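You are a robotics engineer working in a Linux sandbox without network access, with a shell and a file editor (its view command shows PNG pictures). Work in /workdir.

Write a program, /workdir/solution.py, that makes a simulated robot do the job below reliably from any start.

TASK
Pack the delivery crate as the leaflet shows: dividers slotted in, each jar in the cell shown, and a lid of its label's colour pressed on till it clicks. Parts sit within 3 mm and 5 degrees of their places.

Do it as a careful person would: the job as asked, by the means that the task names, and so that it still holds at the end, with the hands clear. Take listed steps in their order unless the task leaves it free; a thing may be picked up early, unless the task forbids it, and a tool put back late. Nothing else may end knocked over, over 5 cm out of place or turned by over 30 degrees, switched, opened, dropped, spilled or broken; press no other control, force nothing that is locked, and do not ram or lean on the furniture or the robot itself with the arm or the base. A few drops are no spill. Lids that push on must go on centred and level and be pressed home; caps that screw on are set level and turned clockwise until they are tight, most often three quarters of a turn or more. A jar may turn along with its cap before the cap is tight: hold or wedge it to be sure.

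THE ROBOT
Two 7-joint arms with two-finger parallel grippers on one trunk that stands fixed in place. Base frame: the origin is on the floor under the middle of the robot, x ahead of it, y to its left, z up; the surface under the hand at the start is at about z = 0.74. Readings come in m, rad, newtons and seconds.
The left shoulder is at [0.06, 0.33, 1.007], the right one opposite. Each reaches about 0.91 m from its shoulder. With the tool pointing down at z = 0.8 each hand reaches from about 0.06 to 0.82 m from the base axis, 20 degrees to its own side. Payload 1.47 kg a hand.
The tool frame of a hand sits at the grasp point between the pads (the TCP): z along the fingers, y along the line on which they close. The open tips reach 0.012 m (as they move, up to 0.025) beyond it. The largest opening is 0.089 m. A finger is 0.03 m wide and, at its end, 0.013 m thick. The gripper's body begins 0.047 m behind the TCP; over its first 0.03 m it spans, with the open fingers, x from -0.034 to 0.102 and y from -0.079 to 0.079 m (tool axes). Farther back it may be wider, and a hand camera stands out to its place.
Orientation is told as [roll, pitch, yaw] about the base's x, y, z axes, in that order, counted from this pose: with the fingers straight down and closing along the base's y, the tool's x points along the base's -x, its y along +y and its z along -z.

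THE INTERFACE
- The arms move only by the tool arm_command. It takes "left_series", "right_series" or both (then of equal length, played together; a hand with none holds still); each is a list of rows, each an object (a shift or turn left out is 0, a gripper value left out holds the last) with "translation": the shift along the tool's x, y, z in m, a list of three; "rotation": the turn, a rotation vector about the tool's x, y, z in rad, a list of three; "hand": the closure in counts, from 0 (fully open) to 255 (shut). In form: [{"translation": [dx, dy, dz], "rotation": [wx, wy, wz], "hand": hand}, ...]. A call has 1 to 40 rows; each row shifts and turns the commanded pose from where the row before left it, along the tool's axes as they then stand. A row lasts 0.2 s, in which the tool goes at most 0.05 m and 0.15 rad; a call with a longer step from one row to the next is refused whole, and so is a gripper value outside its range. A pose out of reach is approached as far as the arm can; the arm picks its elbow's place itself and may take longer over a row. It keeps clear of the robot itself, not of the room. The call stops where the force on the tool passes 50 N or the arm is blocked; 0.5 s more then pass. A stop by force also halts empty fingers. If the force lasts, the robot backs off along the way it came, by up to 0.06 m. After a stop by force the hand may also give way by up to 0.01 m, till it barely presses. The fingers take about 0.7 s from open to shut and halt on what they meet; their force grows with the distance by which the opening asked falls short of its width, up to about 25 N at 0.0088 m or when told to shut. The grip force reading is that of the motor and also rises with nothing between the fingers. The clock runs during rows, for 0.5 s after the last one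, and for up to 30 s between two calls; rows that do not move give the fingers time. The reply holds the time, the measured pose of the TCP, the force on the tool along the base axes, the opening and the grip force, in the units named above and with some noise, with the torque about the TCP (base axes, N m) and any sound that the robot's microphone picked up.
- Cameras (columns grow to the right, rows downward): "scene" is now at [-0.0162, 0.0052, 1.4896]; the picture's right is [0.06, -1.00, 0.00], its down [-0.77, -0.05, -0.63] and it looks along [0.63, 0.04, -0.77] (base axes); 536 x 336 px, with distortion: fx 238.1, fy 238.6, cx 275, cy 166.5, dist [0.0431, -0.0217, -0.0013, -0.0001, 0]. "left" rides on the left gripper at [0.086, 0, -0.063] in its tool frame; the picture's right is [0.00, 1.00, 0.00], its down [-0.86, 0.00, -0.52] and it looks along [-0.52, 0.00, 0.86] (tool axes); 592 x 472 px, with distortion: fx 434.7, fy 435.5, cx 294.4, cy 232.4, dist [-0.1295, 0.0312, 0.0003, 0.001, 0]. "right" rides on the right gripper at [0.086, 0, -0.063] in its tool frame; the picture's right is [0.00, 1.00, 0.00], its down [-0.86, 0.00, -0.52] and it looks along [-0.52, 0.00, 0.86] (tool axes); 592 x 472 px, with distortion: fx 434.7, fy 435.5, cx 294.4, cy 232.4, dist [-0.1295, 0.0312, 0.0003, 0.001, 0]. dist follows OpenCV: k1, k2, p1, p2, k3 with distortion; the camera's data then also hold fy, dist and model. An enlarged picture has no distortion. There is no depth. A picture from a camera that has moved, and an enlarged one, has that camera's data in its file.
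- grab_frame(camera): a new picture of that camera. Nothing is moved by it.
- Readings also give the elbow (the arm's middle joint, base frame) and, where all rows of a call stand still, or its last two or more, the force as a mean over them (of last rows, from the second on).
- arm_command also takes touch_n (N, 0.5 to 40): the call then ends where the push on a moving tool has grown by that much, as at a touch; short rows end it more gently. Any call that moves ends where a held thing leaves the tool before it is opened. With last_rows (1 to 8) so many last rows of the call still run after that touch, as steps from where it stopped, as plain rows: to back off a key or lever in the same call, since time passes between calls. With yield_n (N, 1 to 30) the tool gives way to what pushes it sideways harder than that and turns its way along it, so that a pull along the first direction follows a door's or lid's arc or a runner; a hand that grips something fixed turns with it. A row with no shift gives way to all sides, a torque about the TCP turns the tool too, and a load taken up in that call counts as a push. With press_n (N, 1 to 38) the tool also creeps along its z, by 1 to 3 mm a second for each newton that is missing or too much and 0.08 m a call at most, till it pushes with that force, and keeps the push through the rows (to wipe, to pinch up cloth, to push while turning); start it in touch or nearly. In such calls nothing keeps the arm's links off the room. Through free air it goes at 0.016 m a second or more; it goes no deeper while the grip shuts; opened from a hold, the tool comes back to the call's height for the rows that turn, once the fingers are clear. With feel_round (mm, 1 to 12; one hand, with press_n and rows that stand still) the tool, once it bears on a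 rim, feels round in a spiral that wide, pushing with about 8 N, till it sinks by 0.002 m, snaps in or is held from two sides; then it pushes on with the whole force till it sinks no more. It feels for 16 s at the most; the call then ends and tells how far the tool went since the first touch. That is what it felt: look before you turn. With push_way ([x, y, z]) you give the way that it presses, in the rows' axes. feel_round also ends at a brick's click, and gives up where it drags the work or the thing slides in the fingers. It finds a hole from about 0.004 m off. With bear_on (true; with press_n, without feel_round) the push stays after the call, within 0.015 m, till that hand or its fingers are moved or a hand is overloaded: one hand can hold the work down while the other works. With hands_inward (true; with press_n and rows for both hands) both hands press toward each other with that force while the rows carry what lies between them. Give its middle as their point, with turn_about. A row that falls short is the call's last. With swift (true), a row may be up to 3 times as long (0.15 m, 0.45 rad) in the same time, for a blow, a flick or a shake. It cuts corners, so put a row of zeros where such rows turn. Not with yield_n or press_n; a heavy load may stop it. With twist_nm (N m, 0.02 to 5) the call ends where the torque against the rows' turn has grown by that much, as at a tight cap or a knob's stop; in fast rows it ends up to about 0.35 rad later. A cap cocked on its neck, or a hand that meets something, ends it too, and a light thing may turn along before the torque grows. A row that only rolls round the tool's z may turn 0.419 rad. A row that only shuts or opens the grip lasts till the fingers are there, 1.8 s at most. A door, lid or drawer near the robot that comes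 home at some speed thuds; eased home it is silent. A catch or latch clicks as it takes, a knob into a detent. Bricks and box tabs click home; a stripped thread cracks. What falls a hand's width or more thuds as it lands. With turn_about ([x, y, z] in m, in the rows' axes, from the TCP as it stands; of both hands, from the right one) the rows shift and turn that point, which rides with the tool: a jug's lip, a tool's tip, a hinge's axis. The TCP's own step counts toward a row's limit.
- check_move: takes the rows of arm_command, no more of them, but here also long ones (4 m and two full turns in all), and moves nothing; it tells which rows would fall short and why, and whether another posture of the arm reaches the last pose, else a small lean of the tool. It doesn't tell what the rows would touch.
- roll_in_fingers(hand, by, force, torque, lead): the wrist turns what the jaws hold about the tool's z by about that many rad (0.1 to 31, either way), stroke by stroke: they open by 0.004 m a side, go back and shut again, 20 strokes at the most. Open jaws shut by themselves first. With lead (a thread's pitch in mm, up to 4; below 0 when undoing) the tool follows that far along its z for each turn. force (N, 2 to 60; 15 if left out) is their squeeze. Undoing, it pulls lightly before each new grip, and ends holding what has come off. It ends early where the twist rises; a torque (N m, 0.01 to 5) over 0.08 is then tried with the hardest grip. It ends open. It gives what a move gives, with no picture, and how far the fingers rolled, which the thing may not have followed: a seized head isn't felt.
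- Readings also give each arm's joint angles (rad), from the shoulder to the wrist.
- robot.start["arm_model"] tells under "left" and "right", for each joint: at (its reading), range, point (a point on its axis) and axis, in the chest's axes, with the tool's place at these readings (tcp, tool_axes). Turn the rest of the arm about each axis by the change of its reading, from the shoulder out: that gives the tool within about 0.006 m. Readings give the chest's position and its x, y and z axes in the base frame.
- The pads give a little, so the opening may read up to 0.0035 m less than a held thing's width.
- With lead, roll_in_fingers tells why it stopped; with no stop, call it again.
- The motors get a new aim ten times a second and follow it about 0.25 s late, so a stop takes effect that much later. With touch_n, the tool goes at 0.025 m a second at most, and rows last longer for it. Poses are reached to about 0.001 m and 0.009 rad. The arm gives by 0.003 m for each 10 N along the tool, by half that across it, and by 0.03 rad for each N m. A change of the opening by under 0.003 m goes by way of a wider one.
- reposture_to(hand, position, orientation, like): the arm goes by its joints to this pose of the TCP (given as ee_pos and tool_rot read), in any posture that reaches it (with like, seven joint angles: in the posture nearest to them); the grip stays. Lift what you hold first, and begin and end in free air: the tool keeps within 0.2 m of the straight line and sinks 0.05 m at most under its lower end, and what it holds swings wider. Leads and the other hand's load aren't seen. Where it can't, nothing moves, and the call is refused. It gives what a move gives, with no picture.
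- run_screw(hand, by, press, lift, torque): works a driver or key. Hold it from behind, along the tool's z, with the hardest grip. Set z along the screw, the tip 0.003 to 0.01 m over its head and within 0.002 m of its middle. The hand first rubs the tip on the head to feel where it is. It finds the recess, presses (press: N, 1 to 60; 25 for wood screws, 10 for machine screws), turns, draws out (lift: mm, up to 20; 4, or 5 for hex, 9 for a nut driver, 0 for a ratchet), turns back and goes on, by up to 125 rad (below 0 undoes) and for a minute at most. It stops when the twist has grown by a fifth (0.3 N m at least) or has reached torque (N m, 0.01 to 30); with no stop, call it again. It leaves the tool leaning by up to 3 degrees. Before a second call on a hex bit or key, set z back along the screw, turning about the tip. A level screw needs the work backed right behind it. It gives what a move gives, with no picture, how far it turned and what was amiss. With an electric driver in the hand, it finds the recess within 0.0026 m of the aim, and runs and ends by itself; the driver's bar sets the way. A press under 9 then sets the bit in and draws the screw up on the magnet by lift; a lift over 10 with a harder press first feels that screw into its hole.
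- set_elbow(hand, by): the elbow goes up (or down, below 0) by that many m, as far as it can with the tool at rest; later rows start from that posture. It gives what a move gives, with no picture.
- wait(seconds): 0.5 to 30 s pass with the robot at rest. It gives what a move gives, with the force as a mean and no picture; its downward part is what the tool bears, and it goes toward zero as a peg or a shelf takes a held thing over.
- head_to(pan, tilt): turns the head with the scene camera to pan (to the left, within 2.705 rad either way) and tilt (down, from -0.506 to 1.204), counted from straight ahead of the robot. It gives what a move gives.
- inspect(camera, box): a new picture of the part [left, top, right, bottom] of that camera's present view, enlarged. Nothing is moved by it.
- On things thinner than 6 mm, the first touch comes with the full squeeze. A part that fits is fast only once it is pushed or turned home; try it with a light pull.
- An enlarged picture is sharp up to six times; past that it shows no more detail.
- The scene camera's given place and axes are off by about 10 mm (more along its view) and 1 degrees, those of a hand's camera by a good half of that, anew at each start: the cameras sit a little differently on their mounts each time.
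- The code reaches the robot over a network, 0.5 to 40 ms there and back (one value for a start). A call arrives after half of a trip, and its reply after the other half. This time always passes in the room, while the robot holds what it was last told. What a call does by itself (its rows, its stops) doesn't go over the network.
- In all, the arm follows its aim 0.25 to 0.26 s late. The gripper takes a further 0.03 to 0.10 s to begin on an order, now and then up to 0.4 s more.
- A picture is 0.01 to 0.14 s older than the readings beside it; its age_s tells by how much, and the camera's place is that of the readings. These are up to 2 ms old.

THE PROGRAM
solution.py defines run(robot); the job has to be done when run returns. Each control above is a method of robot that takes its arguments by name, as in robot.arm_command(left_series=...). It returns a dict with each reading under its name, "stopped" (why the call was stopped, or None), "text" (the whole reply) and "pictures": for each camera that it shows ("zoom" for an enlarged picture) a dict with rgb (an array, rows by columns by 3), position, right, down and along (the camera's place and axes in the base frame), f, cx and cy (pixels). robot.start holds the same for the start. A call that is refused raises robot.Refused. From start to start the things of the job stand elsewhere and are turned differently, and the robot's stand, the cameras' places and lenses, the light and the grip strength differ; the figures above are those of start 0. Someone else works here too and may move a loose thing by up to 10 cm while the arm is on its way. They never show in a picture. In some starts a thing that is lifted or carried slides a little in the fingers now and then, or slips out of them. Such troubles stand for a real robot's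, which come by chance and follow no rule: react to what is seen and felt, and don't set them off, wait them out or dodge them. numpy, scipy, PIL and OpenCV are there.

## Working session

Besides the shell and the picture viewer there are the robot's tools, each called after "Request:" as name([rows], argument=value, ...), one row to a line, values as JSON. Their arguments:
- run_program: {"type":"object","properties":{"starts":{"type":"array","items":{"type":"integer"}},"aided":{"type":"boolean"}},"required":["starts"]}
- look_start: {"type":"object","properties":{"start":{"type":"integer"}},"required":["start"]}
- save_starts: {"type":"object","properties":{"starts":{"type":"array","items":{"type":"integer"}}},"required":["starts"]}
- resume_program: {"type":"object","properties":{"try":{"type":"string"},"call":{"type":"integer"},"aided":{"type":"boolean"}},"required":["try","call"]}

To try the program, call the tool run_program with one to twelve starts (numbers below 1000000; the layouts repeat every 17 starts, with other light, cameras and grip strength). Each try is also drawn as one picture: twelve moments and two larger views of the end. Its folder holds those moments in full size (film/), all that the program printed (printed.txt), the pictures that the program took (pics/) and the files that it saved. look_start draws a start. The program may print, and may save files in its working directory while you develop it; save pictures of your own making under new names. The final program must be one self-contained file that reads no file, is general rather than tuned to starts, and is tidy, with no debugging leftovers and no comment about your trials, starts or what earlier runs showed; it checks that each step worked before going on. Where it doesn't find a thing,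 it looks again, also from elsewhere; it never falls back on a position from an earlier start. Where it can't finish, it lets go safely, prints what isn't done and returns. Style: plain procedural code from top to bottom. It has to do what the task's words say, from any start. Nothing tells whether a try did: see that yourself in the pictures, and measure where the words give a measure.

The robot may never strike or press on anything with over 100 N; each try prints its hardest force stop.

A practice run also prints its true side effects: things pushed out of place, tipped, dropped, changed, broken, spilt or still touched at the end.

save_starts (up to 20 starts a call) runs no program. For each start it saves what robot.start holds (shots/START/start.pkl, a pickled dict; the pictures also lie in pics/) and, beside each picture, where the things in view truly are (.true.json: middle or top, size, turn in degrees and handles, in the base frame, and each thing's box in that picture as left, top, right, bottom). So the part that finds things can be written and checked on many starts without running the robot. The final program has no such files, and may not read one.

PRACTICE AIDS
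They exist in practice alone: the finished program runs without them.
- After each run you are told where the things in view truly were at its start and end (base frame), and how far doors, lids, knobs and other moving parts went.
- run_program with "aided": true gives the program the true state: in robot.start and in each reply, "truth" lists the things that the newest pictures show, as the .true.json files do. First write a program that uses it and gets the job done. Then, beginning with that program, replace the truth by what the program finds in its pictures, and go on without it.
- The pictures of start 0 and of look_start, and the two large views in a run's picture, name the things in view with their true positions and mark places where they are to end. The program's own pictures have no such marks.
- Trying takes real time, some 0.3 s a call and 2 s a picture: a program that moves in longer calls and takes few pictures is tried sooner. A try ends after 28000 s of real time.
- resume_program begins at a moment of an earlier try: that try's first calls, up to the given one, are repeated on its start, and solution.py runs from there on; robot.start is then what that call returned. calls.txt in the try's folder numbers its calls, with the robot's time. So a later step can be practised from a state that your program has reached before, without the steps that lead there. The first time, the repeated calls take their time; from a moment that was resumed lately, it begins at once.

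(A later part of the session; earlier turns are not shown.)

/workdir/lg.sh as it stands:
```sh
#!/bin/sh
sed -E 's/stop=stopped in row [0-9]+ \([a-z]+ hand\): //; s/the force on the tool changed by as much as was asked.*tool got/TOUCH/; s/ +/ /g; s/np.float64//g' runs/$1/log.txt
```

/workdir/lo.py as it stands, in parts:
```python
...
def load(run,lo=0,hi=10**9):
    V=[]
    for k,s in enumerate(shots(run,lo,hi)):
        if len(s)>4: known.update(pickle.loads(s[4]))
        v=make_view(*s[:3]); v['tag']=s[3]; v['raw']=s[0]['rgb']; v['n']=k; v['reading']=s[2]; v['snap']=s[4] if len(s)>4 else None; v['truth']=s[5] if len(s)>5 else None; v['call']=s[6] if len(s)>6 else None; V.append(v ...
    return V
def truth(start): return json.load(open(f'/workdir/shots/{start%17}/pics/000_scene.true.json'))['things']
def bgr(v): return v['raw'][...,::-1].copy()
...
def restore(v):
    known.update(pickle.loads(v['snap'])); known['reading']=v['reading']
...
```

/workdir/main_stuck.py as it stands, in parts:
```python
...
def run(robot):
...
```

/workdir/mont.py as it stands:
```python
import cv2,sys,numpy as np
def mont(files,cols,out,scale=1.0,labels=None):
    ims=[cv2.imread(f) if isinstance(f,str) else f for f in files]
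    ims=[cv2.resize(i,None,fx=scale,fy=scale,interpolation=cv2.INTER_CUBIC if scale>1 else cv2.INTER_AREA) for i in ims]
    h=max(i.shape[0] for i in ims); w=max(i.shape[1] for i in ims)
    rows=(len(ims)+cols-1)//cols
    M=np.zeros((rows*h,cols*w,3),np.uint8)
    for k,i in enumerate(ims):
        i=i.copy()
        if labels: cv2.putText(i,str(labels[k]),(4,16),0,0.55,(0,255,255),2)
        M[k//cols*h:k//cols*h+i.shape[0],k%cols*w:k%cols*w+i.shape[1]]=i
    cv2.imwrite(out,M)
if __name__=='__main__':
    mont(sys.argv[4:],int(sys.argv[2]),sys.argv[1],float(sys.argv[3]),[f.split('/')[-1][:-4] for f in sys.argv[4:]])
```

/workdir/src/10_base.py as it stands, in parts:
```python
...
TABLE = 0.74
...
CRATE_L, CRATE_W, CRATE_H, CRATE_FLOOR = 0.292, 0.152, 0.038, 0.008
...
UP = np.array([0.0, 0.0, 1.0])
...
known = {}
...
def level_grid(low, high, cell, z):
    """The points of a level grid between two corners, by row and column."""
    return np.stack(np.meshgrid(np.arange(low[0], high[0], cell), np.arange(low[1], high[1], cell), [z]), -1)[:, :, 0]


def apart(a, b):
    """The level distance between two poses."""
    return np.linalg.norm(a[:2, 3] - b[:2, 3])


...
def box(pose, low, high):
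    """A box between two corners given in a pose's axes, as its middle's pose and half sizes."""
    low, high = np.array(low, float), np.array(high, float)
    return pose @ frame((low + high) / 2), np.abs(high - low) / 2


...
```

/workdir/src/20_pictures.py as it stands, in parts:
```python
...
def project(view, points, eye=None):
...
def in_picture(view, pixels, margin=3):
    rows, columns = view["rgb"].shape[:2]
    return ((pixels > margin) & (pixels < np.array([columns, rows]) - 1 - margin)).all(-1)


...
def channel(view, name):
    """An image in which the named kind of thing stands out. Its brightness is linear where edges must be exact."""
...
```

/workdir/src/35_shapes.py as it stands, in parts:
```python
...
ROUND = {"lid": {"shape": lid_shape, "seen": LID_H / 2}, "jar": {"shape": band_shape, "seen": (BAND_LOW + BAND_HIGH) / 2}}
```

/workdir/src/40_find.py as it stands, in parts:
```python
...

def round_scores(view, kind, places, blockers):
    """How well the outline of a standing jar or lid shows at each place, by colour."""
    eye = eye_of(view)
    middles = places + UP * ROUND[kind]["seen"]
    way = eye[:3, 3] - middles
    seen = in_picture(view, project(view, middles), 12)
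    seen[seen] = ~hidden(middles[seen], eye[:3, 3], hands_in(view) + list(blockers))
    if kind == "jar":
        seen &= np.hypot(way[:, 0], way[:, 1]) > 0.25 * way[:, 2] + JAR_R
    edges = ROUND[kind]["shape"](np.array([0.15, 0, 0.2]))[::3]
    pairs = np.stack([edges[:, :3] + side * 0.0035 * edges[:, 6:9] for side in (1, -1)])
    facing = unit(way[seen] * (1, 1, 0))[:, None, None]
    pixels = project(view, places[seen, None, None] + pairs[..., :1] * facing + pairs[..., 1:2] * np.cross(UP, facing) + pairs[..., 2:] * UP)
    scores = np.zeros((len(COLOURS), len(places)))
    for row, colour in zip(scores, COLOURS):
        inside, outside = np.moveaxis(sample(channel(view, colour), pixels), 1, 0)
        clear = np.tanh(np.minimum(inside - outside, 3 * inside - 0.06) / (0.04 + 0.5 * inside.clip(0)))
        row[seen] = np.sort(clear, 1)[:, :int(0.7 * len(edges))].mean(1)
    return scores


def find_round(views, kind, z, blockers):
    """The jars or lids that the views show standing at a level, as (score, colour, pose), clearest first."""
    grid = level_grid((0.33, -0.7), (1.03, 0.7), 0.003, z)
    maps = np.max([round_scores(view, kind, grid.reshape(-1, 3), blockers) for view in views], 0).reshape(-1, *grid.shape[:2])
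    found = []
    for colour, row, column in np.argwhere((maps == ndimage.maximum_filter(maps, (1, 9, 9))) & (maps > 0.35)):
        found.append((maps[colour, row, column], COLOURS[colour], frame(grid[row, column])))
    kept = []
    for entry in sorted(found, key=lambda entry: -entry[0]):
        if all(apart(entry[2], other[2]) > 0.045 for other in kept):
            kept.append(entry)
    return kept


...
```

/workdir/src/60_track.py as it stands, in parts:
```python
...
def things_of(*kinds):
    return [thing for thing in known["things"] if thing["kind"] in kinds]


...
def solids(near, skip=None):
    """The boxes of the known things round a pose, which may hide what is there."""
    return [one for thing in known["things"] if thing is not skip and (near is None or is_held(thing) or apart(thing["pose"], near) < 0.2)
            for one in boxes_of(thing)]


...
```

```bash
cd /workdir && for s in 31 99; do echo == $s; tail -n 40 runs/018_start$s/log.txt | cut -c1-220; done; ls runs/018_start31 shots | head -50
```

```text
== 31
 181.5 #71 lift (0, 0, 0.003) (0, 0, 0) R [ 647.27 -448.86  769.35] stop=None F=[-0.57, 0.36, -2.49] T=[-0.18, 0.0, 0.04] w=54.6 g=20  | L stop=None F=[-0.08, -0.2, 0.19] T=[-0.01, -0.01, 0.02] w=88.8 g=0 
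 183.2 #72 lift (0, 0, 0.003) (0, 0, 0) R [ 647.47 -449.76  771.95] stop=None F=[0.05, -0.33, -3.01] T=[-0.28, -0.01, 0.03] w=54.6 g=20  | L stop=None F=[0.04, -0.07, 0.06] T=[-0.01, -0.03, 0.01] w=88.8 g=0 
 184.9 #73 lift (0, 0, 0.003) (0, 0, 0) R [ 647.67 -449.66  774.85] stop=None F=[-0.03, 0.26, -3.24] T=[-0.31, -0.06, 0.01] w=54.6 g=20  | L stop=None F=[0.05, -0.01, -0.04] T=[0.0, 0.0, 0.01] w=88.8 g=0 
 186.6 #74 lift (0, 0, 0.003) (0, 0, 0) R [ 646.97 -451.06  779.15] stop=None F=[0.1, -0.21, -3.18] T=[-0.36, -0.02, 0.01] w=54.6 g=20  | L stop=None F=[0.03, -0.1, 0.21] T=[0.0, -0.02, -0.05] w=88.8 g=0 
 188.8 #77 back (0, 0, np.float64(-0.012123557112800665)) (0, 0, 0) R [ 646.98 -449.83  767.37] stop=None F=[0.35, -1.41, -1.28] T=[-0.01, 0.01, 0.02] w=54.6 g=20  | L stop=None F=[0.24, 0.12, 0.08] T=[0.02, 0.0, -0.02] 
 188.8 #77 pin [ 534.57 -389.01  775.29  126.58  -68.12   61.15] 51.566201561774086 0.6358748512257651
 205.6 #81 pinned R [ 646.88 -449.13  767.27] stop=None F=[0.05, -0.42, -3.1] T=[-0.01, 0.02, 0.02] w=54.6 g=19  | L stop=None F=[0.11, 1.78, 3.64] T=[-0.01, -0.01, -0.01] w=0.0 g=14 
 207.3 #82 pull (0, 0, 0.002) (0, 0, 0) R [ 646.68 -449.33  768.47] stop=None F=[-0.01, -0.73, -5.67] T=[-0.03, -0.07, 0.02] w=54.6 g=19  | L stop=None F=[-0.39, 2.29, 4.25] T=[0.06, -0.07, 0.0] w=0.0 g=14 
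 209.1 #83  (0, 0, 0) (0, 0, 6) R [ 647.58 -447.23  768.97] stop=None F=[-0.15, 3.25, -4.93] T=[-0.06, 0.04, -0.59] w=54.6 g=20  | L stop=None F=[0.07, -1.56, 4.16] T=[-0.09, -0.06, -0.02] w=0.0 g=15 
 211.2 #84  (0, 0, 0) (0, 0, -12) R [ 647.78 -451.03  769.47] stop=None F=[0.73, -3.5, -5.44] T=[0.0, -0.05, 0.61] w=54.3 g=20  | L stop=None F=[-1.41, 1.86, 5.05] T=[0.04, -0.01, 0.01] w=0.0 g=14 
 212.9 #85  (0, 0, 0) (0, 0, 6) R [ 647.58 -449.13  768.97] stop=None F=[2.04, -1.1, -5.21] T=[-0.01, -0.05, -0.44] w=54.6 g=20  | L stop=None F=[-0.35, 1.84, 4.76] T=[0.0, -0.04, 0.01] w=0.0 g=14 
 214.6 #86 pull (0, 0, 0.002) (0, 0, 0) R [ 647.18 -449.63  770.27] stop=None F=[2.96, -1.38, -5.61] T=[0.03, -0.07, -0.42] w=54.6 g=20  | L stop=None F=[-1.13, 2.7, 5.47] T=[0.04, -0.02, 0.03] w=0.0 g=16 
 216.3 #87  (0, 0, 0) (0, 0, 6) R [ 646.98 -446.93  770.07] stop=None F=[1.76, 1.94, -5.43] T=[0.01, 0.03, -0.62] w=54.6 g=20  | L stop=None F=[-1.4, 0.12, 4.54] T=[-0.05, 0.02, -0.01] w=0.0 g=15 
 218.4 #88  (0, 0, 0) (0, 0, -12) R [ 646.68 -451.93  770.67] stop=None F=[0.64, -3.0, -5.65] T=[-0.01, -0.07, 0.58] w=54.6 g=20  | L stop=None F=[-1.55, 1.51, 5.26] T=[0.02, 0.0, -0.02] w=0.0 g=14 
 220.1 #89  (0, 0, 0) (0, 0, 6) R [ 646.98 -448.83  770.57] stop=None F=[1.84, -0.12, -5.33] T=[0.04, -0.03, -0.28] w=54.6 g=20  | L stop=None F=[-1.28, 1.11, 4.72] T=[0.0, -0.03, -0.03] w=0.0 g=15 
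 221.8 #90 pull (0, 0, 0.002) (0, 0, 0) R [ 647.08 -448.83  771.87] stop=None F=[1.08, 0.27, -5.99] T=[0.03, -0.06, -0.26] w=54.6 g=20  | L stop=None F=[-1.57, 1.83, 5.44] T=[0.0, -0.02, 0.04] w=0.0 g=15 
 223.5 #91  (0, 0, 0) (0, 0, 6) R [ 646.28 -448.23  772.77] stop=None F=[1.04, 1.06, -5.36] T=[0.02, -0.01, -0.57] w=54.6 g=20  | L stop=None F=[0.04, 0.45, 5.66] T=[-0.02, -0.06, 0.05] w=0.0 g=15 
 225.6 #92  (0, 0, 0) (0, 0, -12) R [ 646.48 -452.83  772.67] stop=None F=[0.9, -4.62, -6.01] T=[0.04, -0.06, 0.59] w=54.6 g=20  | L stop=None F=[-0.85, 2.43, 5.68] T=[0.02, -0.01, 0.02] w=0.0 g=14 
 227.3 #93  (0, 0, 0) (0, 0, 6) R [ 647.38 -448.63  771.67] stop=None F=[-0.22, 0.77, -5.36] T=[0.07, -0.01, -0.07] w=54.6 g=20  | L stop=None F=[-0.41, 0.75, 4.97] T=[-0.06, -0.05, -0.02] w=0.0 g=15 
 229.1 #94 pull (0, 0, 0.002) (0, 0, 0) R [ 646.78 -449.93  774.07] stop=None F=[0.45, 0.64, -6.01] T=[0.07, 0.01, -0.19] w=54.6 g=20  | L stop=None F=[-0.73, 0.44, 5.73] T=[-0.03, -0.07, 0.03] w=0.0 g=15 
 230.8 #95  (0, 0, 0) (0, 0, 6) R [ 646.58 -448.93  774.67] stop=None F=[0.57, 1.26, -5.74] T=[0.04, 0.01, -0.63] w=54.6 g=20  | L stop=None F=[0.43, -0.14, 5.83] T=[-0.06, -0.05, 0.01] w=0.0 g=15 
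 232.9 #96  (0, 0, 0) (0, 0, -12) R [ 647.48 -450.53  775.37] stop=None F=[0.34, -2.43, -5.83] T=[-0.01, -0.08, 0.56] w=54.5 g=20  | L stop=None F=[-1.28, 0.4, 5.73] T=[0.0, -0.01, -0.02] w=0.0 g=15 
 234.6 #97  (0, 0, 0) (0, 0, 6) R [ 647.28 -449.03  774.67] stop=None F=[1.76, 0.12, -5.59] T=[0.14, -0.03, -0.47] w=55.1 g=20  | L stop=None F=[-0.32, 0.43, 5.2] T=[-0.03, -0.01, 0.02] w=0.0 g=15 
 236.3 #98 pull (0, 0, 0.002) (0, 0, 0) R [ 647.28 -448.93  776.27] stop=None F=[1.31, 0.02, -5.93] T=[0.12, -0.07, -0.38] w=55.1 g=20  | L stop=None F=[-1.05, 1.18, 6.23] T=[0.01, -0.05, 0.03] w=0.0 g=15 
 238.0 #99  (0, 0, 0) (0, 0, 6) R [ 646.38 -449.13  776.57] stop=None F=[1.05, 2.12, -5.86] T=[0.02, 0.03, -0.56] w=55.1 g=20  | L stop=None F=[-0.36, -0.11, 5.86] T=[-0.06, -0.02, 0.0] w=0.0 g=15 
 240.1 #100  (0, 0, 0) (0, 0, -12) R [ 646.38 -450.73  777.07] stop=None F=[1.45, -2.64, -5.69] T=[-0.05, -0.01, 0.55] w=55.1 g=20  | L stop=None F=[-1.86, 0.5, 5.46] T=[0.01, -0.03, 0.01] w=0.0 g=15 
 241.8 #101  (0, 0, 0) (0, 0, 6) R [ 647.78 -448.53  777.37] stop=None F=[0.1, 1.86, -5.64] T=[0.03, -0.01, -0.47] w=55.1 g=20  | L stop=None F=[0.21, 0.33, 5.35] T=[-0.04, -0.05, 0.0] w=0.0 g=15 
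 243.6 #102 pull (0, 0, 0.002) (0, 0, 0) R [ 646.98 -449.43  778.07] stop=None F=[0.72, 1.53, -5.69] T=[0.01, -0.07, -0.52] w=55.1 g=20  | L stop=None F=[-0.16, -0.22, 5.83] T=[-0.05, -0.07, 0.03] w=0.0 g=15 
 245.3 #103  (0, 0, 0) (0, 0, 6) R [ 646.78 -448.93  778.57] stop=None F=[0.58, 1.5, -5.47] T=[0.06, -0.03, -0.6] w=55.1 g=20  | L stop=None F=[0.38, -0.55, 5.4] T=[-0.05, -0.08, 0.01] w=0.0 g=15 
 247.4 #104  (0, 0, 0) (0, 0, -12) R [ 647.28 -450.43  778.57] stop=None F=[1.11, -2.26, -5.34] T=[-0.04, -0.05, 0.57] w=55.1 g=20  | L stop=None F=[-1.39, 0.44, 5.3] T=[-0.04, -0.03, -0.05] w=0.0 g=15 
 249.1 #105  (0, 0, 0) (0, 0, 6) R [ 647.58 -448.83  778.57] stop=None F=[2.47, 0.19, -5.43] T=[-0.03, -0.05, -0.52] w=55.1 g=20  | L stop=None F=[-1.01, 0.95, 5.33] T=[0.01, -0.03, -0.01] w=0.0 g=15 
 250.8 #106 pull (0, 0, 0.002) (0, 0, 0) R [ 647.28 -449.13  779.87] stop=None F=[2.18, 0.33, -6.04] T=[-0.03, -0.07, -0.44] w=55.1 g=20  | L stop=None F=[-1.83, 1.69, 5.97] T=[0.02, -0.05, -0.01] w=0.0 g=14 
 252.5 #107  (0, 0, 0) (0, 0, 6) R [ 647.78 -449.03  780.57] stop=None F=[2.51, 1.59, -5.97] T=[-0.05, -0.08, -0.6] w=55.1 g=20  | L stop=None F=[-1.42, 0.67, 6.1] T=[-0.01, -0.01, 0.02] w=0.0 g=15 
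 254.6 #108  (0, 0, 0) (0, 0, -12) R [ 647.08 -454.53  780.07] stop=None F=[3.08, -5.0, -6.08] T=[-0.03, -0.15, 0.6] w=55.1 g=20  | L stop=None F=[-2.87, 2.77, 6.59] T=[0.03, 0.03, 0.0] w=0.0 g=15 
 256.3 #109  (0, 0, 0) (0, 0, 6) R [ 647.48 -452.03  780.97] stop=None F=[3.19, -1.54, -6.21] T=[-0.13, -0.06, -0.47] w=55.1 g=20  | L stop=None F=[-1.92, 3.31, 6.75] T=[0.04, -0.05, 0.02] w=0.0 g=15 
 258.0 #110 pull (0, 0, 0.002) (0, 0, 0) R [ 647.28 -452.03  783.07] stop=None F=[3.94, -1.89, -6.86] T=[-0.15, -0.12, -0.4] w=55.1 g=20  | L stop=None F=[-3.1, 5.0, 8.58] T=[0.09, 0.0, 0.03] w=0.0 g=15 
 259.8 #111  (0, 0, 0) (0, 0, 6) R [ 646.18 -449.23  782.87] stop=None F=[2.85, -0.24, -6.35] T=[-0.03, -0.07, -0.24] w=55.1 g=20  | L stop=None F=[-2.53, 2.05, 7.51] T=[0.07, -0.04, 0.02] w=0.0 g=15 
 261.9 #112  (0, 0, 0) (0, 0, -12) R [ 647.28 -450.93  783.07] stop=None F=[1.87, -2.39, -6.45] T=[0.01, -0.1, 0.53] w=55.1 g=20  | L stop=None F=[-2.77, 1.6, 7.33] T=[0.04, 0.02, 0.03] w=0.0 g=15 
 263.6 #113  (0, 0, 0) (0, 0, 6) R [ 647.68 -448.83  781.67] stop=None F=[1.51, 0.91, -6.12] T=[-0.01, -0.05, -0.54] w=55.1 g=20  | L stop=None F=[-0.69, 0.11, 6.32] T=[0.02, -0.03, 0.04] w=0.0 g=15 
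 270.6 #118 test (0, 0, np.float64(0.009397576657943052)) (0, 0, 0) R [ 646.57 -448.15  792.95] stop=None F=[-0.16, -0.22, -2.98] T=[-0.32, 0.03, 0.11] w=55.1 g=20  | L stop=None F=[0.2, -0.09, -0.01] T=[-0.01, 0.0, 0.0]
== 99
 113.5 #45   found jar blue 0.86 [738. 329.] 0
 113.5 #45   found jar blue 0.77 [594. 218.] 1
 113.5 #45   found jar yellow 0.68 [759. 140.] 0
 113.5 #45   found jar red 0.68 [480. 281.] 0
 113.5 #45   found jar red 0.67 [501. 401.] 1
 113.5 #45   found jar green 0.66 [594. 482.] 0
 113.5 #45   found jar yellow 0.63 [594. 347.] 1
 113.5 #45   found jar green 0.59 [684. 209.] 1
 113.5 #45   found jar red 0.41 [846. 431.] 2
 113.5 #45   found jar red 0.35 [ 507. -361.] 2
 113.5 #45   tray [-0.4  -0.56  0.14] [1.   1.   0.   1.   0.79 0.   0.  ]
 113.5 #45   tray [-1.58  0.41 -0.01] [1. 0. 1. 0. 0. 1. 1.]
 144.1 #47   short [-5.67 -0.16 -0.68 -0.11  0.1  -0.09] [-0.274, 0.733, 0.309, 1.173, -0.363, 1.422, -0.726]
 145.7 #49   thing lid [-2.25  4.02  1.56 -0.13  0.19  0.  ] [0.86] z 743.6
 145.7 #49 grasp lid green right [ 645.75 -449.98  767.06] lean 0 yaw -143 room 6.9
 152.1 #53   thing lid [ 1.    0.76  1.67  0.56 -0.14 -0.  ] [0.83] z 745.2
 159.7 #57   shut [ 0.25 -0.02  0.28] stop=None F=[-0.13, 0.03, 0.15] T=[-0.02, 0.0, 0.03] w=54.7 g=27 
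 161.4 #58 lift (0, 0, 0.003) (0, 0, 0) R [ 647.49 -449.33  771.21] stop=None F=[-0.4, -0.01, -2.24] T=[-0.08, -0.04, 0.02] w=54.7 g=28  | L stop=None F=[-0.15, 0.05, -0.12] T=[-0.02, -0.02, 0.03] w=88.9 g=0 
 163.1 #59 lift (0, 0, 0.003) (0, 0, 0) R [ 647.29 -449.43  773.31] stop=None F=[-0.32, 0.29, -2.73] T=[-0.27, -0.02, 0.02] w=54.7 g=27  | L stop=None F=[-0.14, -0.12, 0.01] T=[0.01, -0.01, 0.01] w=88.9 g=0 
 164.9 #60 lift (0, 0, 0.003) (0, 0, 0) R [ 647.09 -449.13  776.91] stop=None F=[0.09, 0.35, -3.48] T=[-0.32, -0.23, 0.02] w=54.7 g=27  | L stop=None F=[-0.01, -0.24, 0.29] T=[0.0, 0.03, -0.02] w=88.9 g=0 
 166.6 #61 lift (0, 0, 0.003) (0, 0, 0) R [ 646.99 -449.23  778.71] stop=None F=[-0.06, 0.03, -3.35] T=[-0.44, -0.23, -0.02] w=54.7 g=28  | L stop=None F=[0.05, -0.28, -0.02] T=[-0.01, 0.0, -0.01] w=88.9 g=0 
 168.8 #64 back (0, 0, np.float64(-0.00972662217586151)) (0, 0, 0) R [ 646.69 -449.01  770.54] stop=None F=[0.87, -0.32, -1.7] T=[0.1, -0.08, -0.09] w=54.7 g=27  | L stop=None F=[0.1, 0.17, 0.01] T=[-0.01, 0.01, 0.0] w=8
 168.8 #64 pin [ 579.11 -344.69  775.29  129.94  -63.97   62.77] 51.56620156177411 0.6258930201318929
 185.5 #68 pinned R [ 646.39 -449.21  769.14] stop=None F=[0.62, -0.11, -3.04] T=[0.05, 0.03, -0.01] w=54.7 g=27  | L stop=None F=[-0.89, 0.94, 2.84] T=[0.0, 0.05, 0.03] w=0.0 g=22 
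 187.2 #69 pull (0, 0, 0.002) (0, 0, 0) R [ 645.99 -449.11  770.44] stop=None F=[0.37, -0.49, -4.77] T=[-0.07, 0.04, -0.01] w=54.7 g=27  | L stop=None F=[-1.49, 1.99, 3.94] T=[0.04, 0.03, 0.0] w=0.0 g=22 
 189.0 #70 pull (0, 0, 0.002) (0, 0, 0) R [ 645.99 -449.61  772.74] stop=None F=[0.96, -0.57, -6.08] T=[-0.18, 0.0, -0.07] w=54.7 g=28  | L stop=None F=[-1.87, 2.33, 4.92] T=[0.02, 0.07, 0.0] w=0.0 g=22 
 190.7 #71 pull (0, 0, 0.002) (0, 0, 0) R [ 646.19 -449.61  773.84] stop=None F=[1.07, -1.96, -6.41] T=[-0.24, -0.05, -0.01] w=54.7 g=27  | L stop=None F=[-2.15, 2.54, 5.8] T=[-0.03, 0.06, -0.01] w=0.0 g=23 
 192.4 #72 pull (0, 0, 0.002) (0, 0, 0) R [ 646.19 -449.61  775.64] stop=None F=[1.46, -0.98, -8.18] T=[-0.36, -0.1, -0.07] w=54.7 g=28  | L stop=None F=[-2.43, 3.09, 7.34] T=[0.0, 0.07, -0.03] w=0.0 g=23 
 194.1 #73 pull (0, 0, 0.002) (0, 0, 0) R [ 646.19 -449.51  777.64] stop=None F=[1.37, -2.2, -9.03] T=[-0.47, -0.14, -0.03] w=54.7 g=28  | L stop=None F=[-2.56, 3.88, 9.11] T=[0.01, 0.05, 0.0] w=0.0 g=23 
 195.9 #74 pull (0, 0, 0.002) (0, 0, 0) R [ 646.29 -449.61  779.64] stop=None F=[2.37, -2.35, -10.12] T=[-0.46, -0.25, -0.06] w=54.7 g=28  | L stop=None F=[-2.76, 4.12, 9.88] T=[-0.01, 0.08, -0.04] w=0.0 g=22 
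 197.6 #75 pull (0, 0, 0.002) (0, 0, 0) R [ 645.99 -449.91  781.34] stop=None F=[1.99, -2.24, -10.87] T=[-0.56, -0.26, -0.12] w=54.7 g=28  | L stop=None F=[-2.69, 4.17, 10.97] T=[-0.01, 0.1, -0.02] w=0.0 g=23 
 199.3 #76 pull (0, 0, 0.002) (0, 0, 0) R [ 646.19 -450.31  782.44] stop=None F=[1.98, -2.46, -11.59] T=[-0.57, -0.27, -0.07] w=54.7 g=27  | L stop=None F=[-2.97, 4.52, 11.54] T=[-0.03, 0.07, -0.06] w=0.0 g=23 
 201.0 #77 pull (0, 0, 0.002) (0, 0, 0) R [ 646.39 -450.21  784.34] stop=None F=[1.81, -2.3, -12.51] T=[-0.64, -0.34, -0.12] w=54.7 g=27  | L stop=None F=[-2.55, 4.43, 12.85] T=[-0.02, 0.05, -0.01] w=0.0 g=23 
 202.8 #78 pull (0, 0, 0.002) (0, 0, 0) R [ 646.39 -450.01  786.34] stop=None F=[2.41, -3.56, -12.93] T=[-0.64, -0.32, -0.05] w=54.7 g=28  | L stop=None F=[-3.88, 5.67, 13.83] T=[0.0, 0.04, -0.01] w=0.0 g=23 
 204.5 #79 pull (0, 0, 0.002) (0, 0, 0) R [ 646.09 -450.11  787.54] stop=None F=[2.81, -3.61, -13.47] T=[-0.62, -0.38, -0.09] w=54.7 g=28  | L stop=None F=[-3.98, 6.41, 14.53] T=[-0.01, 0.1, -0.05] w=0.0 g=23 
 206.2 #80 pull (0, 0, 0.002) (0, 0, 0) R [ 646.49 -450.11  789.24] stop=None F=[2.94, -3.94, -14.36] T=[-0.65, -0.36, -0.13] w=54.7 g=27  | L stop=None F=[-4.53, 6.83, 15.79] T=[-0.02, 0.13, -0.07] w=0.0 g=23 
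 209.8 #83 wait R [ 646.47 -450.18  789.42] stop=None F=[2.83, -3.87, -14.18] T=[-0.56, -0.28, -0.11] w=54.7 g=27  | L stop=None F=[-4.54, 6.79, 15.57] T=[-0.03, 0.11, -0.08] w=0.0 g=23 
 213.3 #84 wait R [ 646.47 -450.18  789.52] stop=None F=[2.77, -3.96, -13.86] T=[-0.49, -0.22, -0.09] w=54.7 g=28  | L stop=None F=[-4.28, 6.47, 15.67] T=[-0.03, 0.1, -0.06] w=0.0 g=23 
 216.9 #85 wait R [ 646.47 -450.18  789.62] stop=None F=[2.61, -3.98, -13.58] T=[-0.51, -0.19, -0.12] w=54.7 g=27  | L stop=None F=[-4.16, 6.33, 15.38] T=[-0.02, 0.1, -0.05] w=0.0 g=23 
 223.9 #90 test (0, 0, np.float64(0.0001977837116687864)) (0, 0, 0) R [ 647.25 -448.77  793.81] stop=None F=[0.0, -0.2, -3.28] T=[-0.38, -0.25, -0.03] w=54.7 g=28  | L stop=None F=[-0.03, 0.08, -0.07] T=[0.01, 0.02, 0.04
runs/018_start31:
calls.txt
film
film.png
log.txt
pics
printed.txt
shots_0115.pkl
shots_0120.pkl
solution.py
states.pkl
text.txt

shots:
0
1
10
11
12
13
14
15
16
2
3
4
5
6
7
8
9
```

```bash
cd /workdir && ./lg.sh 017_start107 | grep -E "found jar|TROUBLE|SLIP" | head -24 | cut -c1-120; for r in runs/017_*; do echo -n "$r "; grep "found jar" $r/log.txt | awk -v c=$(grep -m1 "found jar" $r/log.txt | awk '{print $2}') '$2==c {printf "%s%s ", substr($5,1,1), $6}'; echo; done; cat t45.py
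```

```text
 114.1 #45 found jar red 0.78 [684. 563.] 0
 114.1 #45 found jar green 0.71 [459. 464.] 0
 114.1 #45 found jar red 0.70 [522. 365.] 1
 114.1 #45 found jar yellow 0.66 [816. 326.] 0
 114.1 #45 found jar yellow 0.64 [594. 452.] 1
 114.1 #45 found jar green 0.57 [768. 140.] 1
 114.1 #45 found jar yellow 0.56 [ 699. -106.] 2
 114.1 #45 found jar blue 0.55 [645. 350.] 0
 114.1 #45 found jar green 0.41 [ 510. -430.] 2
 114.1 #45 found jar yellow 0.41 [ 561. -244.] 2
 450.5 #221 SLIP jar [643.85 347.42 850.46 0.05 0.2 -0.1 ] the held thing left the tool; the commanded pose is now the m
 450.5 #221 TROUBLE it slipped out of the fingers stopped in row 10 (left hand): the held thing left the tool; the comma
 477.5 #237 found jar red 0.78 [684. 563.] 0
 477.5 #237 found jar green 0.70 [459. 464.] 0
 477.5 #237 found jar red 0.70 [519. 365.] 1
 477.5 #237 found jar yellow 0.67 [816. 326.] 0
 477.5 #237 found jar yellow 0.64 [594. 452.] 1
 477.5 #237 found jar green 0.60 [768. 140.] 1
 477.5 #237 found jar blue 0.55 [636. 341.] 1
 477.5 #237 found jar yellow 0.54 [ 699. -106.] 2
 477.5 #237 found jar green 0.40 [ 510. -430.] 2
 477.5 #237 found jar yellow 0.39 [ 561. -244.] 2
 520.8 #246 TROUBLE the jar is not to be found None 
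 556.2 #260 found jar green 0.75 [456. 464.] 0
runs/017_start102 b0.84 y0.70 r0.68 b0.68 r0.65 y0.65 g0.62 g0.61 r0.53 r0.39 r0.36 
runs/017_start103 r0.74 r0.72 b0.70 b0.69 g0.64 y0.64 y0.62 g0.48 r0.40 r0.36 g0.36 r0.36 
runs/017_start104 b0.82 b0.77 r0.72 y0.68 g0.66 r0.64 y0.63 g0.59 g0.37 r0.36 r0.36 
runs/017_start105 b0.78 r0.74 b0.74 r0.74 g0.69 y0.68 y0.65 g0.63 r0.35 
runs/017_start107 r0.78 g0.71 r0.70 y0.66 y0.64 g0.57 y0.56 b0.55 g0.41 y0.41 
runs/017_start109 b0.85 b0.79 r0.72 r0.69 g0.69 y0.66 y0.65 g0.63 r0.38 
runs/017_start111 b0.80 y0.73 r0.69 g0.67 g0.65 b0.64 r0.63 y0.62 r0.35 
runs/017_start113 b0.85 r0.75 y0.72 r0.71 b0.69 y0.69 g0.68 g0.66 y0.39 
runs/017_start114 b0.70 y0.70 g0.69 r0.66 r0.63 g0.63 b0.62 y0.57 r0.39 
runs/017_start115 b0.82 b0.81 y0.70 r0.68 g0.66 g0.66 y0.65 r0.65 
runs/017_start116 b0.87 b0.79 r0.75 r0.73 y0.70 g0.69 g0.64 y0.61 r0.37 
runs/017_start117 b0.82 r0.73 y0.67 g0.67 g0.65 r0.65 b0.59 y0.57 r0.39 r0.38 
exec(open("lo.py").read())
for call in (106,123,140):
    V=load('017_start111',call-1,call); restore(V[-1])
    held=known['held']; thing, tool = held["thing"], tool_of(held["hand"])
    pose, pads = tool @ held["hold"], tool @ frame(UP * 0.012)
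    name, shape, blockers = thing.get("colour", "any"), KINDS[thing["kind"]]["shape"], solids(pose, thing)
    for steps,turns in ((np.arange(-0.014, 0.0141, 0.001),np.arange(-20, 21, 2)),(np.arange(-0.021, 0.0211, 0.0015),np.arange(-36, 37, 2))):
        t=time.time()
        P=[(x,z,a) for x in steps for z in steps for a in turns]
        slid = [pads @ frame((x, 0, z), rot((0, turn*DEG, 0))) @ inverse(pads) @ pose for x,z,turn in P]
        for vs in (V,V[1:]):
            s=match_scores(vs,name,shape,pose,slid,blockers,2.0); o=np.argsort(-s)[:4]
            print(call,len(vs),[(round(P[k][0]*1e3),round(P[k][1]*1e3),int(P[k][2]),round(float(s[k]),2)) for k in o],'%.1fs'%(time.time()-t))
```

```bash
cd /workdir && cat > t47.py <<'EOF'
exec(open("lo.py").read())
V=load('017_start107',36,45); print([(v['tag'],v['camera'],v['call']) for v in V])
for t in truth(107):
    if 'blue' in t['name'] and 'jar' in t['name']: print(t)
cv2.imwrite('tmp/a.png',mont([bgr(v) for v in V if v['tag'] in('zs','side')][:4],2) if 0 else np.vstack([np.hstack([cv2.resize(bgr(v),(592,400)) for v in row]) for row in ([V[-6],V[-4]],[V[-3],V[-7]])]))
EOF
python3 t47.py
```

```text
[('side', 'left', 37), ('side', 'left', 39), ('side', 'right', 42), ('side', 'right', 44)]
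{'name': 'blue label jar', 'centre': [0.643, 0.347, 0.783], 'size': [0.052, 0.052, 0.078], 'yaw': 88.0, 'tilt': 0, 'foot_top_z': [0.744, 0.822], 'box': [213, 139, 225, 155]}
{'name': 'blue label jar', 'centre': [0.55, 0.26, 0.783], 'size': [0.052, 0.052, 0.078], 'yaw': 74.0, 'tilt': 0, 'foot_top_z': [0.744, 0.822], 'box': [225, 152, 240, 172]}Traceback (most recent call last):
  File "/workdir/t47.py", line 5, in <module>
    cv2.imwrite('tmp/a.png',mont([bgr(v) for v in V if v['tag'] in('zs','side')][:4],2) if 0 else np.vstack([np.hstack([cv2.resize(bgr(v),(592,400)) for v in row]) for row in ([V[-6],V[-4]],[V[-3],V[-7]])]))
                                                                                                                                                                                 ~^^^^
IndexError: list index out of range
```

View /workdir/tmp/a.png

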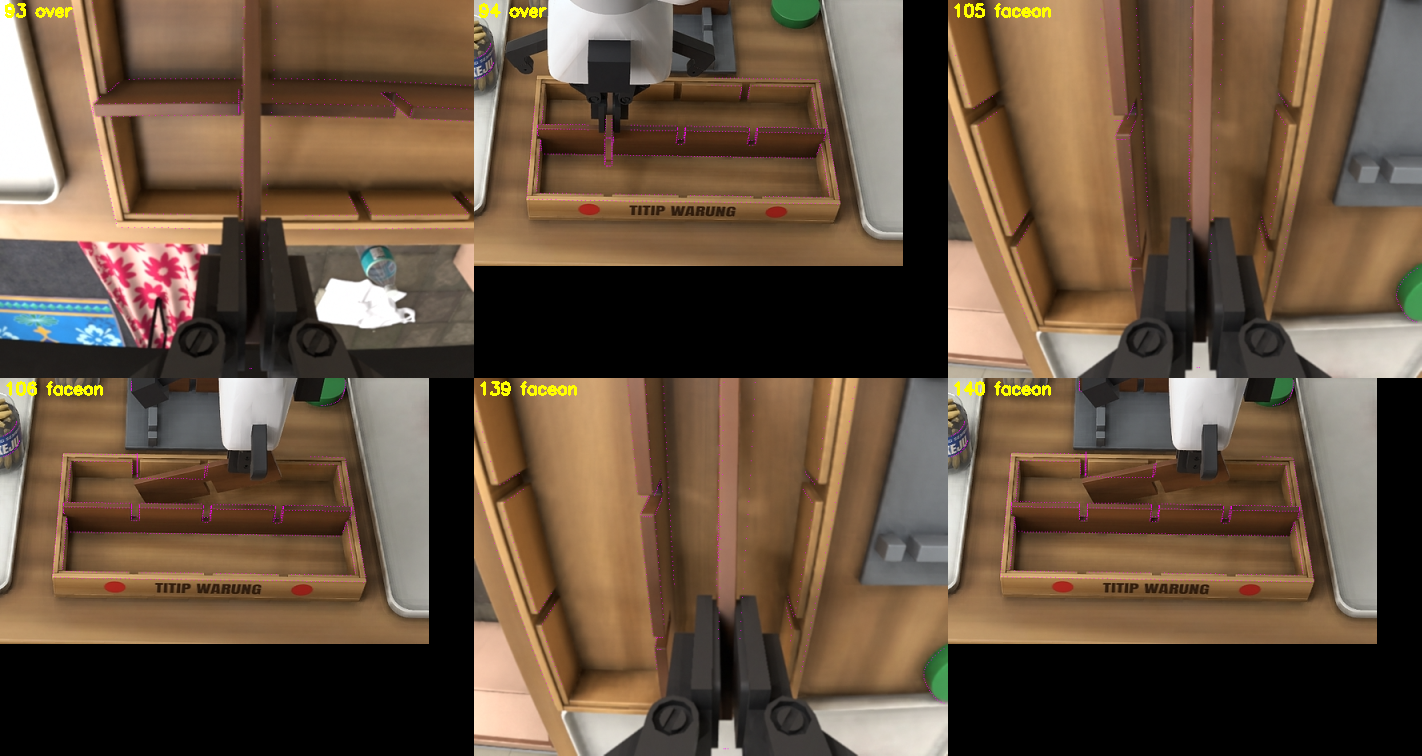

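```bash
cd /workdir && cat > t47.py <<'EOF'
exec(open("lo.py").read())
V=load('017_start107',30,45); print([(v['tag'],v['camera'],v['call']) for v in V])
restore(V[-1])
ims=[]
for v in V:
    for p in ((.643,.347,.744),(.55,.26,.744)):
        pts=np.array([p])+level_grid((-.006,-.006),(.007,.007),.003,0).reshape(-1,3)
        s=round_scores(v,'jar',pts,[])[3].max()
        px=project(v,np.array(p)+UP*.045)
        if in_picture(v,px,30):
            x,y=px.astype(int); b=np.pad(bgr(v),((60,60),(60,60),(0,0)))[y:y+120,x:x+120]; b=cv2.resize(b,(300,300))
            c=np.pad(channel(v,'blue'),60)[y:y+120,x:x+120]; c=cv2.cvtColor(cv2.resize((c*800).clip(0,255).astype(np.uint8),(300,300)),cv2.COLOR_GRAY2BGR)
            cv2.putText(b,'%d %.2f'%(v['call'],s),(3,20),0,.6,(0,255,255),2); ims.append(np.vstack([b,c]))
cv2.imwrite('tmp/a.png',np.hstack(ims))
EOF
python3 t47.py
```

```text
[('zc', 'scene', 30), ('zf', 'scene', 31), ('zc', 'scene', 32), ('zc', 'scene', 33), ('zs', 'scene', 34), ('zs', 'scene', 35), ('side', 'left', 37), ('side', 'left', 39), ('side', 'right', 42), ('side', 'right', 44)]
```

View /workdir/tmp/a.png

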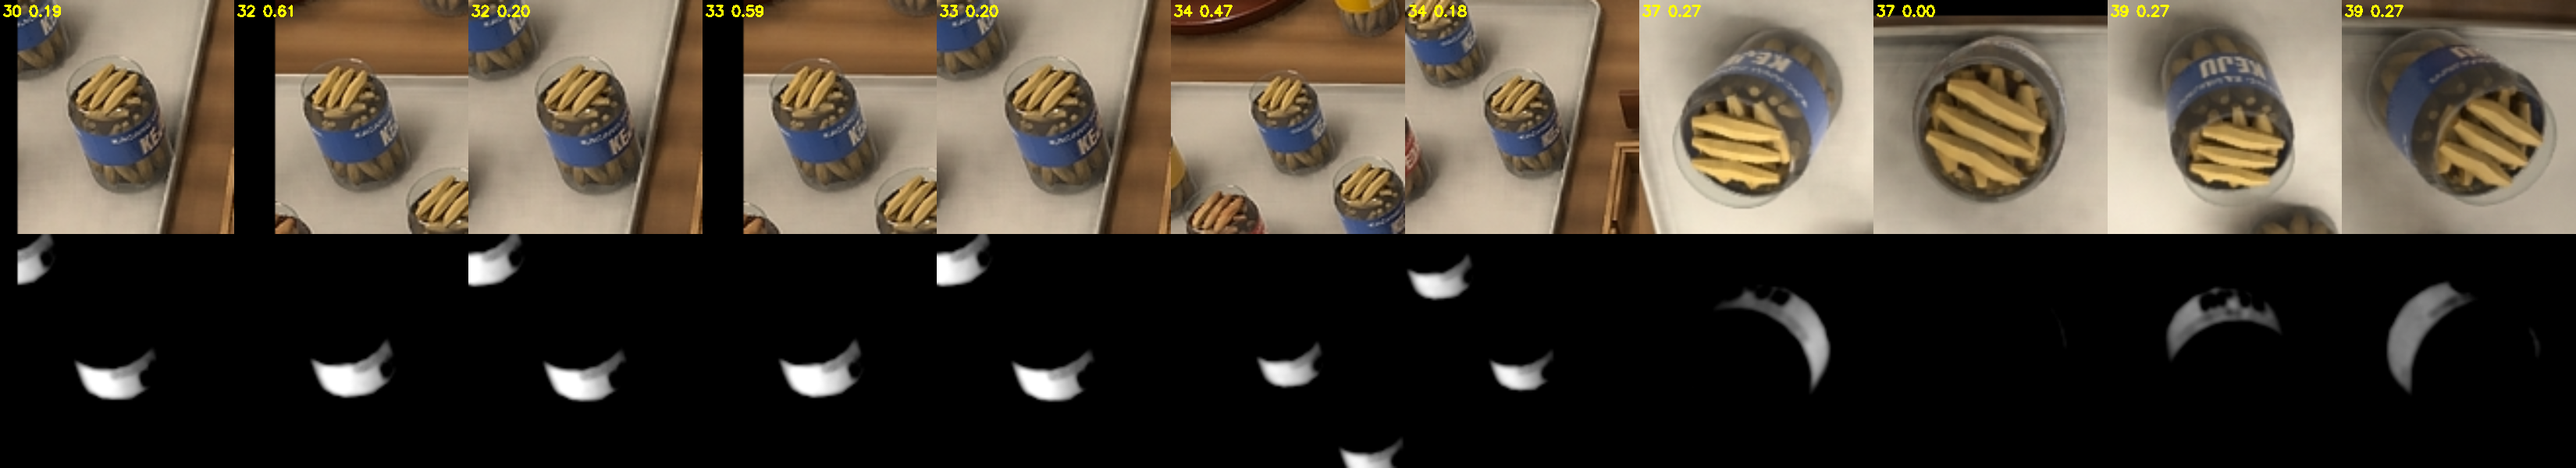

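```bash
cd /workdir && cat > t47.py <<'EOF'
exec(open("lo.py").read())
V=load('017_start107',33,45)
restore(V[-1])
print(known['mount'])
for v in V:
    for p in ((.643,.347,.744),(.55,.26,.744)):
        g=level_grid((-.021,-.021),(.022,.022),.003,0).reshape(-1,3)
        best=[]
        for z in (-.006,-.002,0,.004):
            s=round_scores(v,'jar',np.array([p])+g+UP*z,[])[3]; best.append((round(float(s.max()),2),(g[s.argmax()][:2]*1e3).round().tolist()))
        if best[2][0]: print(v['call'],p[:2],best)
print([t for t in V[-1]['truth'] if 'blue' in t['name'] and 'jar' in t['name']] if V[-1]['truth'] else None)
print([t for v in V[:3] for t in v['truth'] if 'blue' in t['name'] and 'jar' in t['name']])
EOF
python3 t47.py
```

```text
{'left': array([-0., -0.,  0., -0.,  0., -0.]), 'right': array([ 0.  ,  0.  , -0.  , -0.  , -0.  ,  0.01]), 'scene': array([ 0.  ,  0.  , -0.01,  0.  , -0.  , -0.  ])}
33 (0.643, 0.347) [(0.63, [3.0, 3.0]), (0.52, [-0.0, -0.0]), (0.59, [-0.0, -0.0]), (0.47, [-3.0, -3.0])]
33 (0.55, 0.26) [(0.23, [3.0, 3.0]), (0.15, [3.0, -0.0]), (0.2, [-0.0, -0.0]), (0.2, [-3.0, -0.0])]
34 (0.643, 0.347) [(0.52, [3.0, 3.0]), (0.49, [3.0, 3.0]), (0.47, [-0.0, -0.0]), (0.52, [-3.0, -0.0])]
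34 (0.55, 0.26) [(0.22, [3.0, 3.0]), (0.14, [3.0, -0.0]), (0.18, [-0.0, -0.0]), (0.18, [-3.0, -0.0])]
37 (0.643, 0.347) [(0.18, [3.0, 3.0]), (0.03, [-0.0, -0.0]), (0.27, [-0.0, -0.0]), (0.12, [-0.0, -0.0])]
39 (0.643, 0.347) [(0.29, [-0.0, 3.0]), (0.1, [-0.0, 3.0]), (0.27, [-0.0, -0.0]), (-0.03, [-0.0, -3.0])]
39 (0.55, 0.26) [(0.19, [-3.0, 3.0]), (0.19, [-0.0, -0.0]), (0.27, [-0.0, -0.0]), (-0.0, [-0.0, -0.0])]
[{'name': 'blue label jar', 'centre': [0.643, 0.347, 0.783], 'size': [0.052, 0.052, 0.078], 'yaw': 88.0, 'tilt': 0, 'foot_top_z': [0.744, 0.822]}, {'name': 'blue label jar', 'centre': [0.55, 0.26, 0.783], 'size': [0.052, 0.052, 0.078], 'yaw': 74.0, 'tilt': 0, 'foot_top_z': [0.744, 0.822]}]
[{'name': 'blue label jar', 'centre': [0.643, 0.347, 0.783], 'size': [0.052, 0.052, 0.078], 'yaw': 88.0, 'tilt': 0, 'foot_top_z': [0.744, 0.822]}, {'name': 'blue label jar', 'centre': [0.55, 0.26, 0.783], 'size': [0.052, 0.052, 0.078], 'yaw': 74.0, 'tilt': 0, 'foot_top_z': [0.744, 0.822]}, {'name': 'blue label jar', 'centre': [0.643, 0.347, 0.783], 'size': [0.052, 0.052, 0.078], 'yaw': 88.0, 'tilt': 0, 'foot_top_z': [0.744, 0.822]}, {'name': 'blue label jar', 'centre': [0.55, 0.26, 0.783], 'size': [0.052, 0.052, 0.078], 'yaw': 74.0, 'tilt': 0, 'foot_top_z': [0.744, 0.822]}, {'name': 'blue label jar', 'centre': [0.643, 0.347, 0.783], 'size': [0.052, 0.052, 0.078], 'yaw': 88.0, 'tilt': 0, 'foot_top_z': [0.744, 0.822]}, {'name': 'blue label jar', 'centre': [0.55, 0.26, 0.783], 'size': [0.052, 0.052, 0.078], 'yaw': 74.0, 'tilt': 0, 'foot_top_z': [0.744, 0.822]}]
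```

```bash
cd /workdir && nproc && cat > t48.py <<'EOF'
exec(open("lo.py").read())
import inspect as I
from multiprocessing import Pool
src=open('src/40_find.py').read(); src=src[src.index('def round_scores'):src.index('def find_round')]
VAR={'old':'np.sort(clear, 1)[:, :int(0.7 * len(edges))].mean(1)',
 'clip0':'np.sort(clear.clip(0), 1)[:, :int(0.7 * len(edges))].mean(1)',
 'mid':'np.sort(clear, 1)[:, int(0.2*len(edges)):int(0.7 * len(edges))].mean(1)',
 'mid.1':'np.sort(clear, 1)[:, int(0.12*len(edges)):int(0.6 * len(edges))].mean(1)'}
def one(run):
    V=load(run,30,48); V=[v for v in V if v['tag'] in('zc','zs','side')][-7:]; restore(V[-1]); out=run[4:]+' '
    T=[t for t in truth(int(run.split('start')[1])) if 'jar' in t['name'] and 'label' in t['name']]
    crate=known['crate']['pose']; known['things']=[t for t in known['things'] if t['kind'] not in ROUND]
    bl=solids(None) + [box(crate, (-CRATE_L / 2, -CRATE_W / 2, 0), (CRATE_L / 2, CRATE_W / 2, CRATE_FLOOR + 0.002))]
    for name,e in VAR.items():
        exec(src.replace(VAR['old'],e),globals())
        if name=='old':
            for s,c,p in find_round(V,'lid',TABLE+.002,bl):
                if s>.7: known['things'].append({'kind':'lid','colour':c,'pose':p})
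        F=find_round(V,'jar',TABLE+.002,bl)
        tr=[max([s for s,c,p in F if c in t['name'] and np.hypot(*(p[:2,3]-t['centre'][:2]))<.012],default=0) for t in T]
        fa=[(s,c) for s,c,p in F if all(np.hypot(*(p[:2,3]-t['centre'][:2]))>.012 for t in T) and all(apart(p,l['pose'])>.04 for l in things_of('lid'))]
        out+='| %s n%d %.2f f %s '%(name,len(T),min(tr),'%.2f%s'%(fa[0][0],fa[0][1][0]) if fa else '-    ')
    return out
with Pool(4) as p:
    for o in p.imap(one,[os.path.basename(r) for r in sorted(glob.glob('runs/017_*'))+sorted(glob.glob('runs/018_*'))]): print(o,flush=True)
EOF
time python3 t48.py
```

```text
2
start102 | old n8 0.65 f 0.39r | clip0 n8 0.66 f 0.41r | mid n8 0.73 f 0.51b | mid.1 n8 0.71 f 0.46r 
start103 | old n8 0.48 f 0.40r | clip0 n8 0.51 f 0.40r | mid n8 0.63 f 0.55b | mid.1 n8 0.59 f 0.45r 
start104 | old n8 0.59 f 0.36r | clip0 n8 0.59 f 0.40g | mid n8 0.62 f 0.56g | mid.1 n8 0.61 f 0.44r 
start105 | old n8 0.63 f 0.35r | clip0 n8 0.63 f 0.36r | mid n8 0.69 f 0.47r | mid.1 n8 0.66 f 0.40r 
start107 | old n8 0.00 f -     | clip0 n8 0.57 f 0.36y | mid n8 0.65 f 0.48y | mid.1 n8 0.35 f 0.38r 
start109 | old n8 0.63 f 0.38r | clip0 n8 0.63 f 0.40g | mid n8 0.70 f 0.55g | mid.1 n8 0.68 f 0.44r 
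start111 | old n8 0.62 f 0.35r | clip0 n8 0.62 f 0.37g | mid n8 0.66 f 0.51g | mid.1 n8 0.64 f 0.39r 
start113 | old n8 0.66 f -     | clip0 n8 0.66 f 0.37r | mid n8 0.74 f 0.50r | mid.1 n8 0.72 f 0.41r 
start114 | old n8 0.57 f 0.39r | clip0 n8 0.57 f 0.41r | mid n8 0.62 f 0.51r | mid.1 n8 0.58 f 0.46r 
start115 | old n8 0.65 f -     | clip0 n8 0.65 f -     | mid n8 0.69 f 0.47b | mid.1 n8 0.67 f 0.37r 
start116 | old n8 0.61 f 0.37r | clip0 n8 0.61 f 0.39b | mid n8 0.63 f 0.52b | mid.1 n8 0.62 f 0.43r 
start117 | old n8 0.57 f 0.39r | clip0 n8 0.57 f 0.41r | mid n8 0.63 f 0.57b | mid.1 n8 0.59 f 0.47r 
start14 | old n8 0.60 f 0.39r | clip0 n8 0.60 f 0.40r | mid n8 0.67 f 0.51r | mid.1 n8 0.64 f 0.46r 
start31 | old n8 0.65 f -     | clip0 n8 0.67 f -     | mid n8 0.70 f 0.45b | mid.1 n8 0.68 f 0.38y 
start48 | old n8 0.53 f 0.39r | clip0 n8 0.53 f 0.41r | mid n8 0.58 f 0.54b | mid.1 n8 0.56 f 0.46r 
start65 | old n8 0.43 f 0.37r | clip0 n8 0.57 f 0.39r | mid n8 0.63 f 0.51r | mid.1 n8 0.61 f 0.44r 
start82 | old n8 0.58 f -     | clip0 n8 0.58 f 0.40g | mid n8 0.68 f 0.56g | mid.1 n8 0.62 f 0.38r 
start99 | old n8 0.59 f 0.41r | clip0 n8 0.59 f 0.42r | mid n8 0.66 f 0.55r | mid.1 n8 0.64 f 0.48r 
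real	9m12.153s
user	15m48.226s
sys	1m59.121s
```

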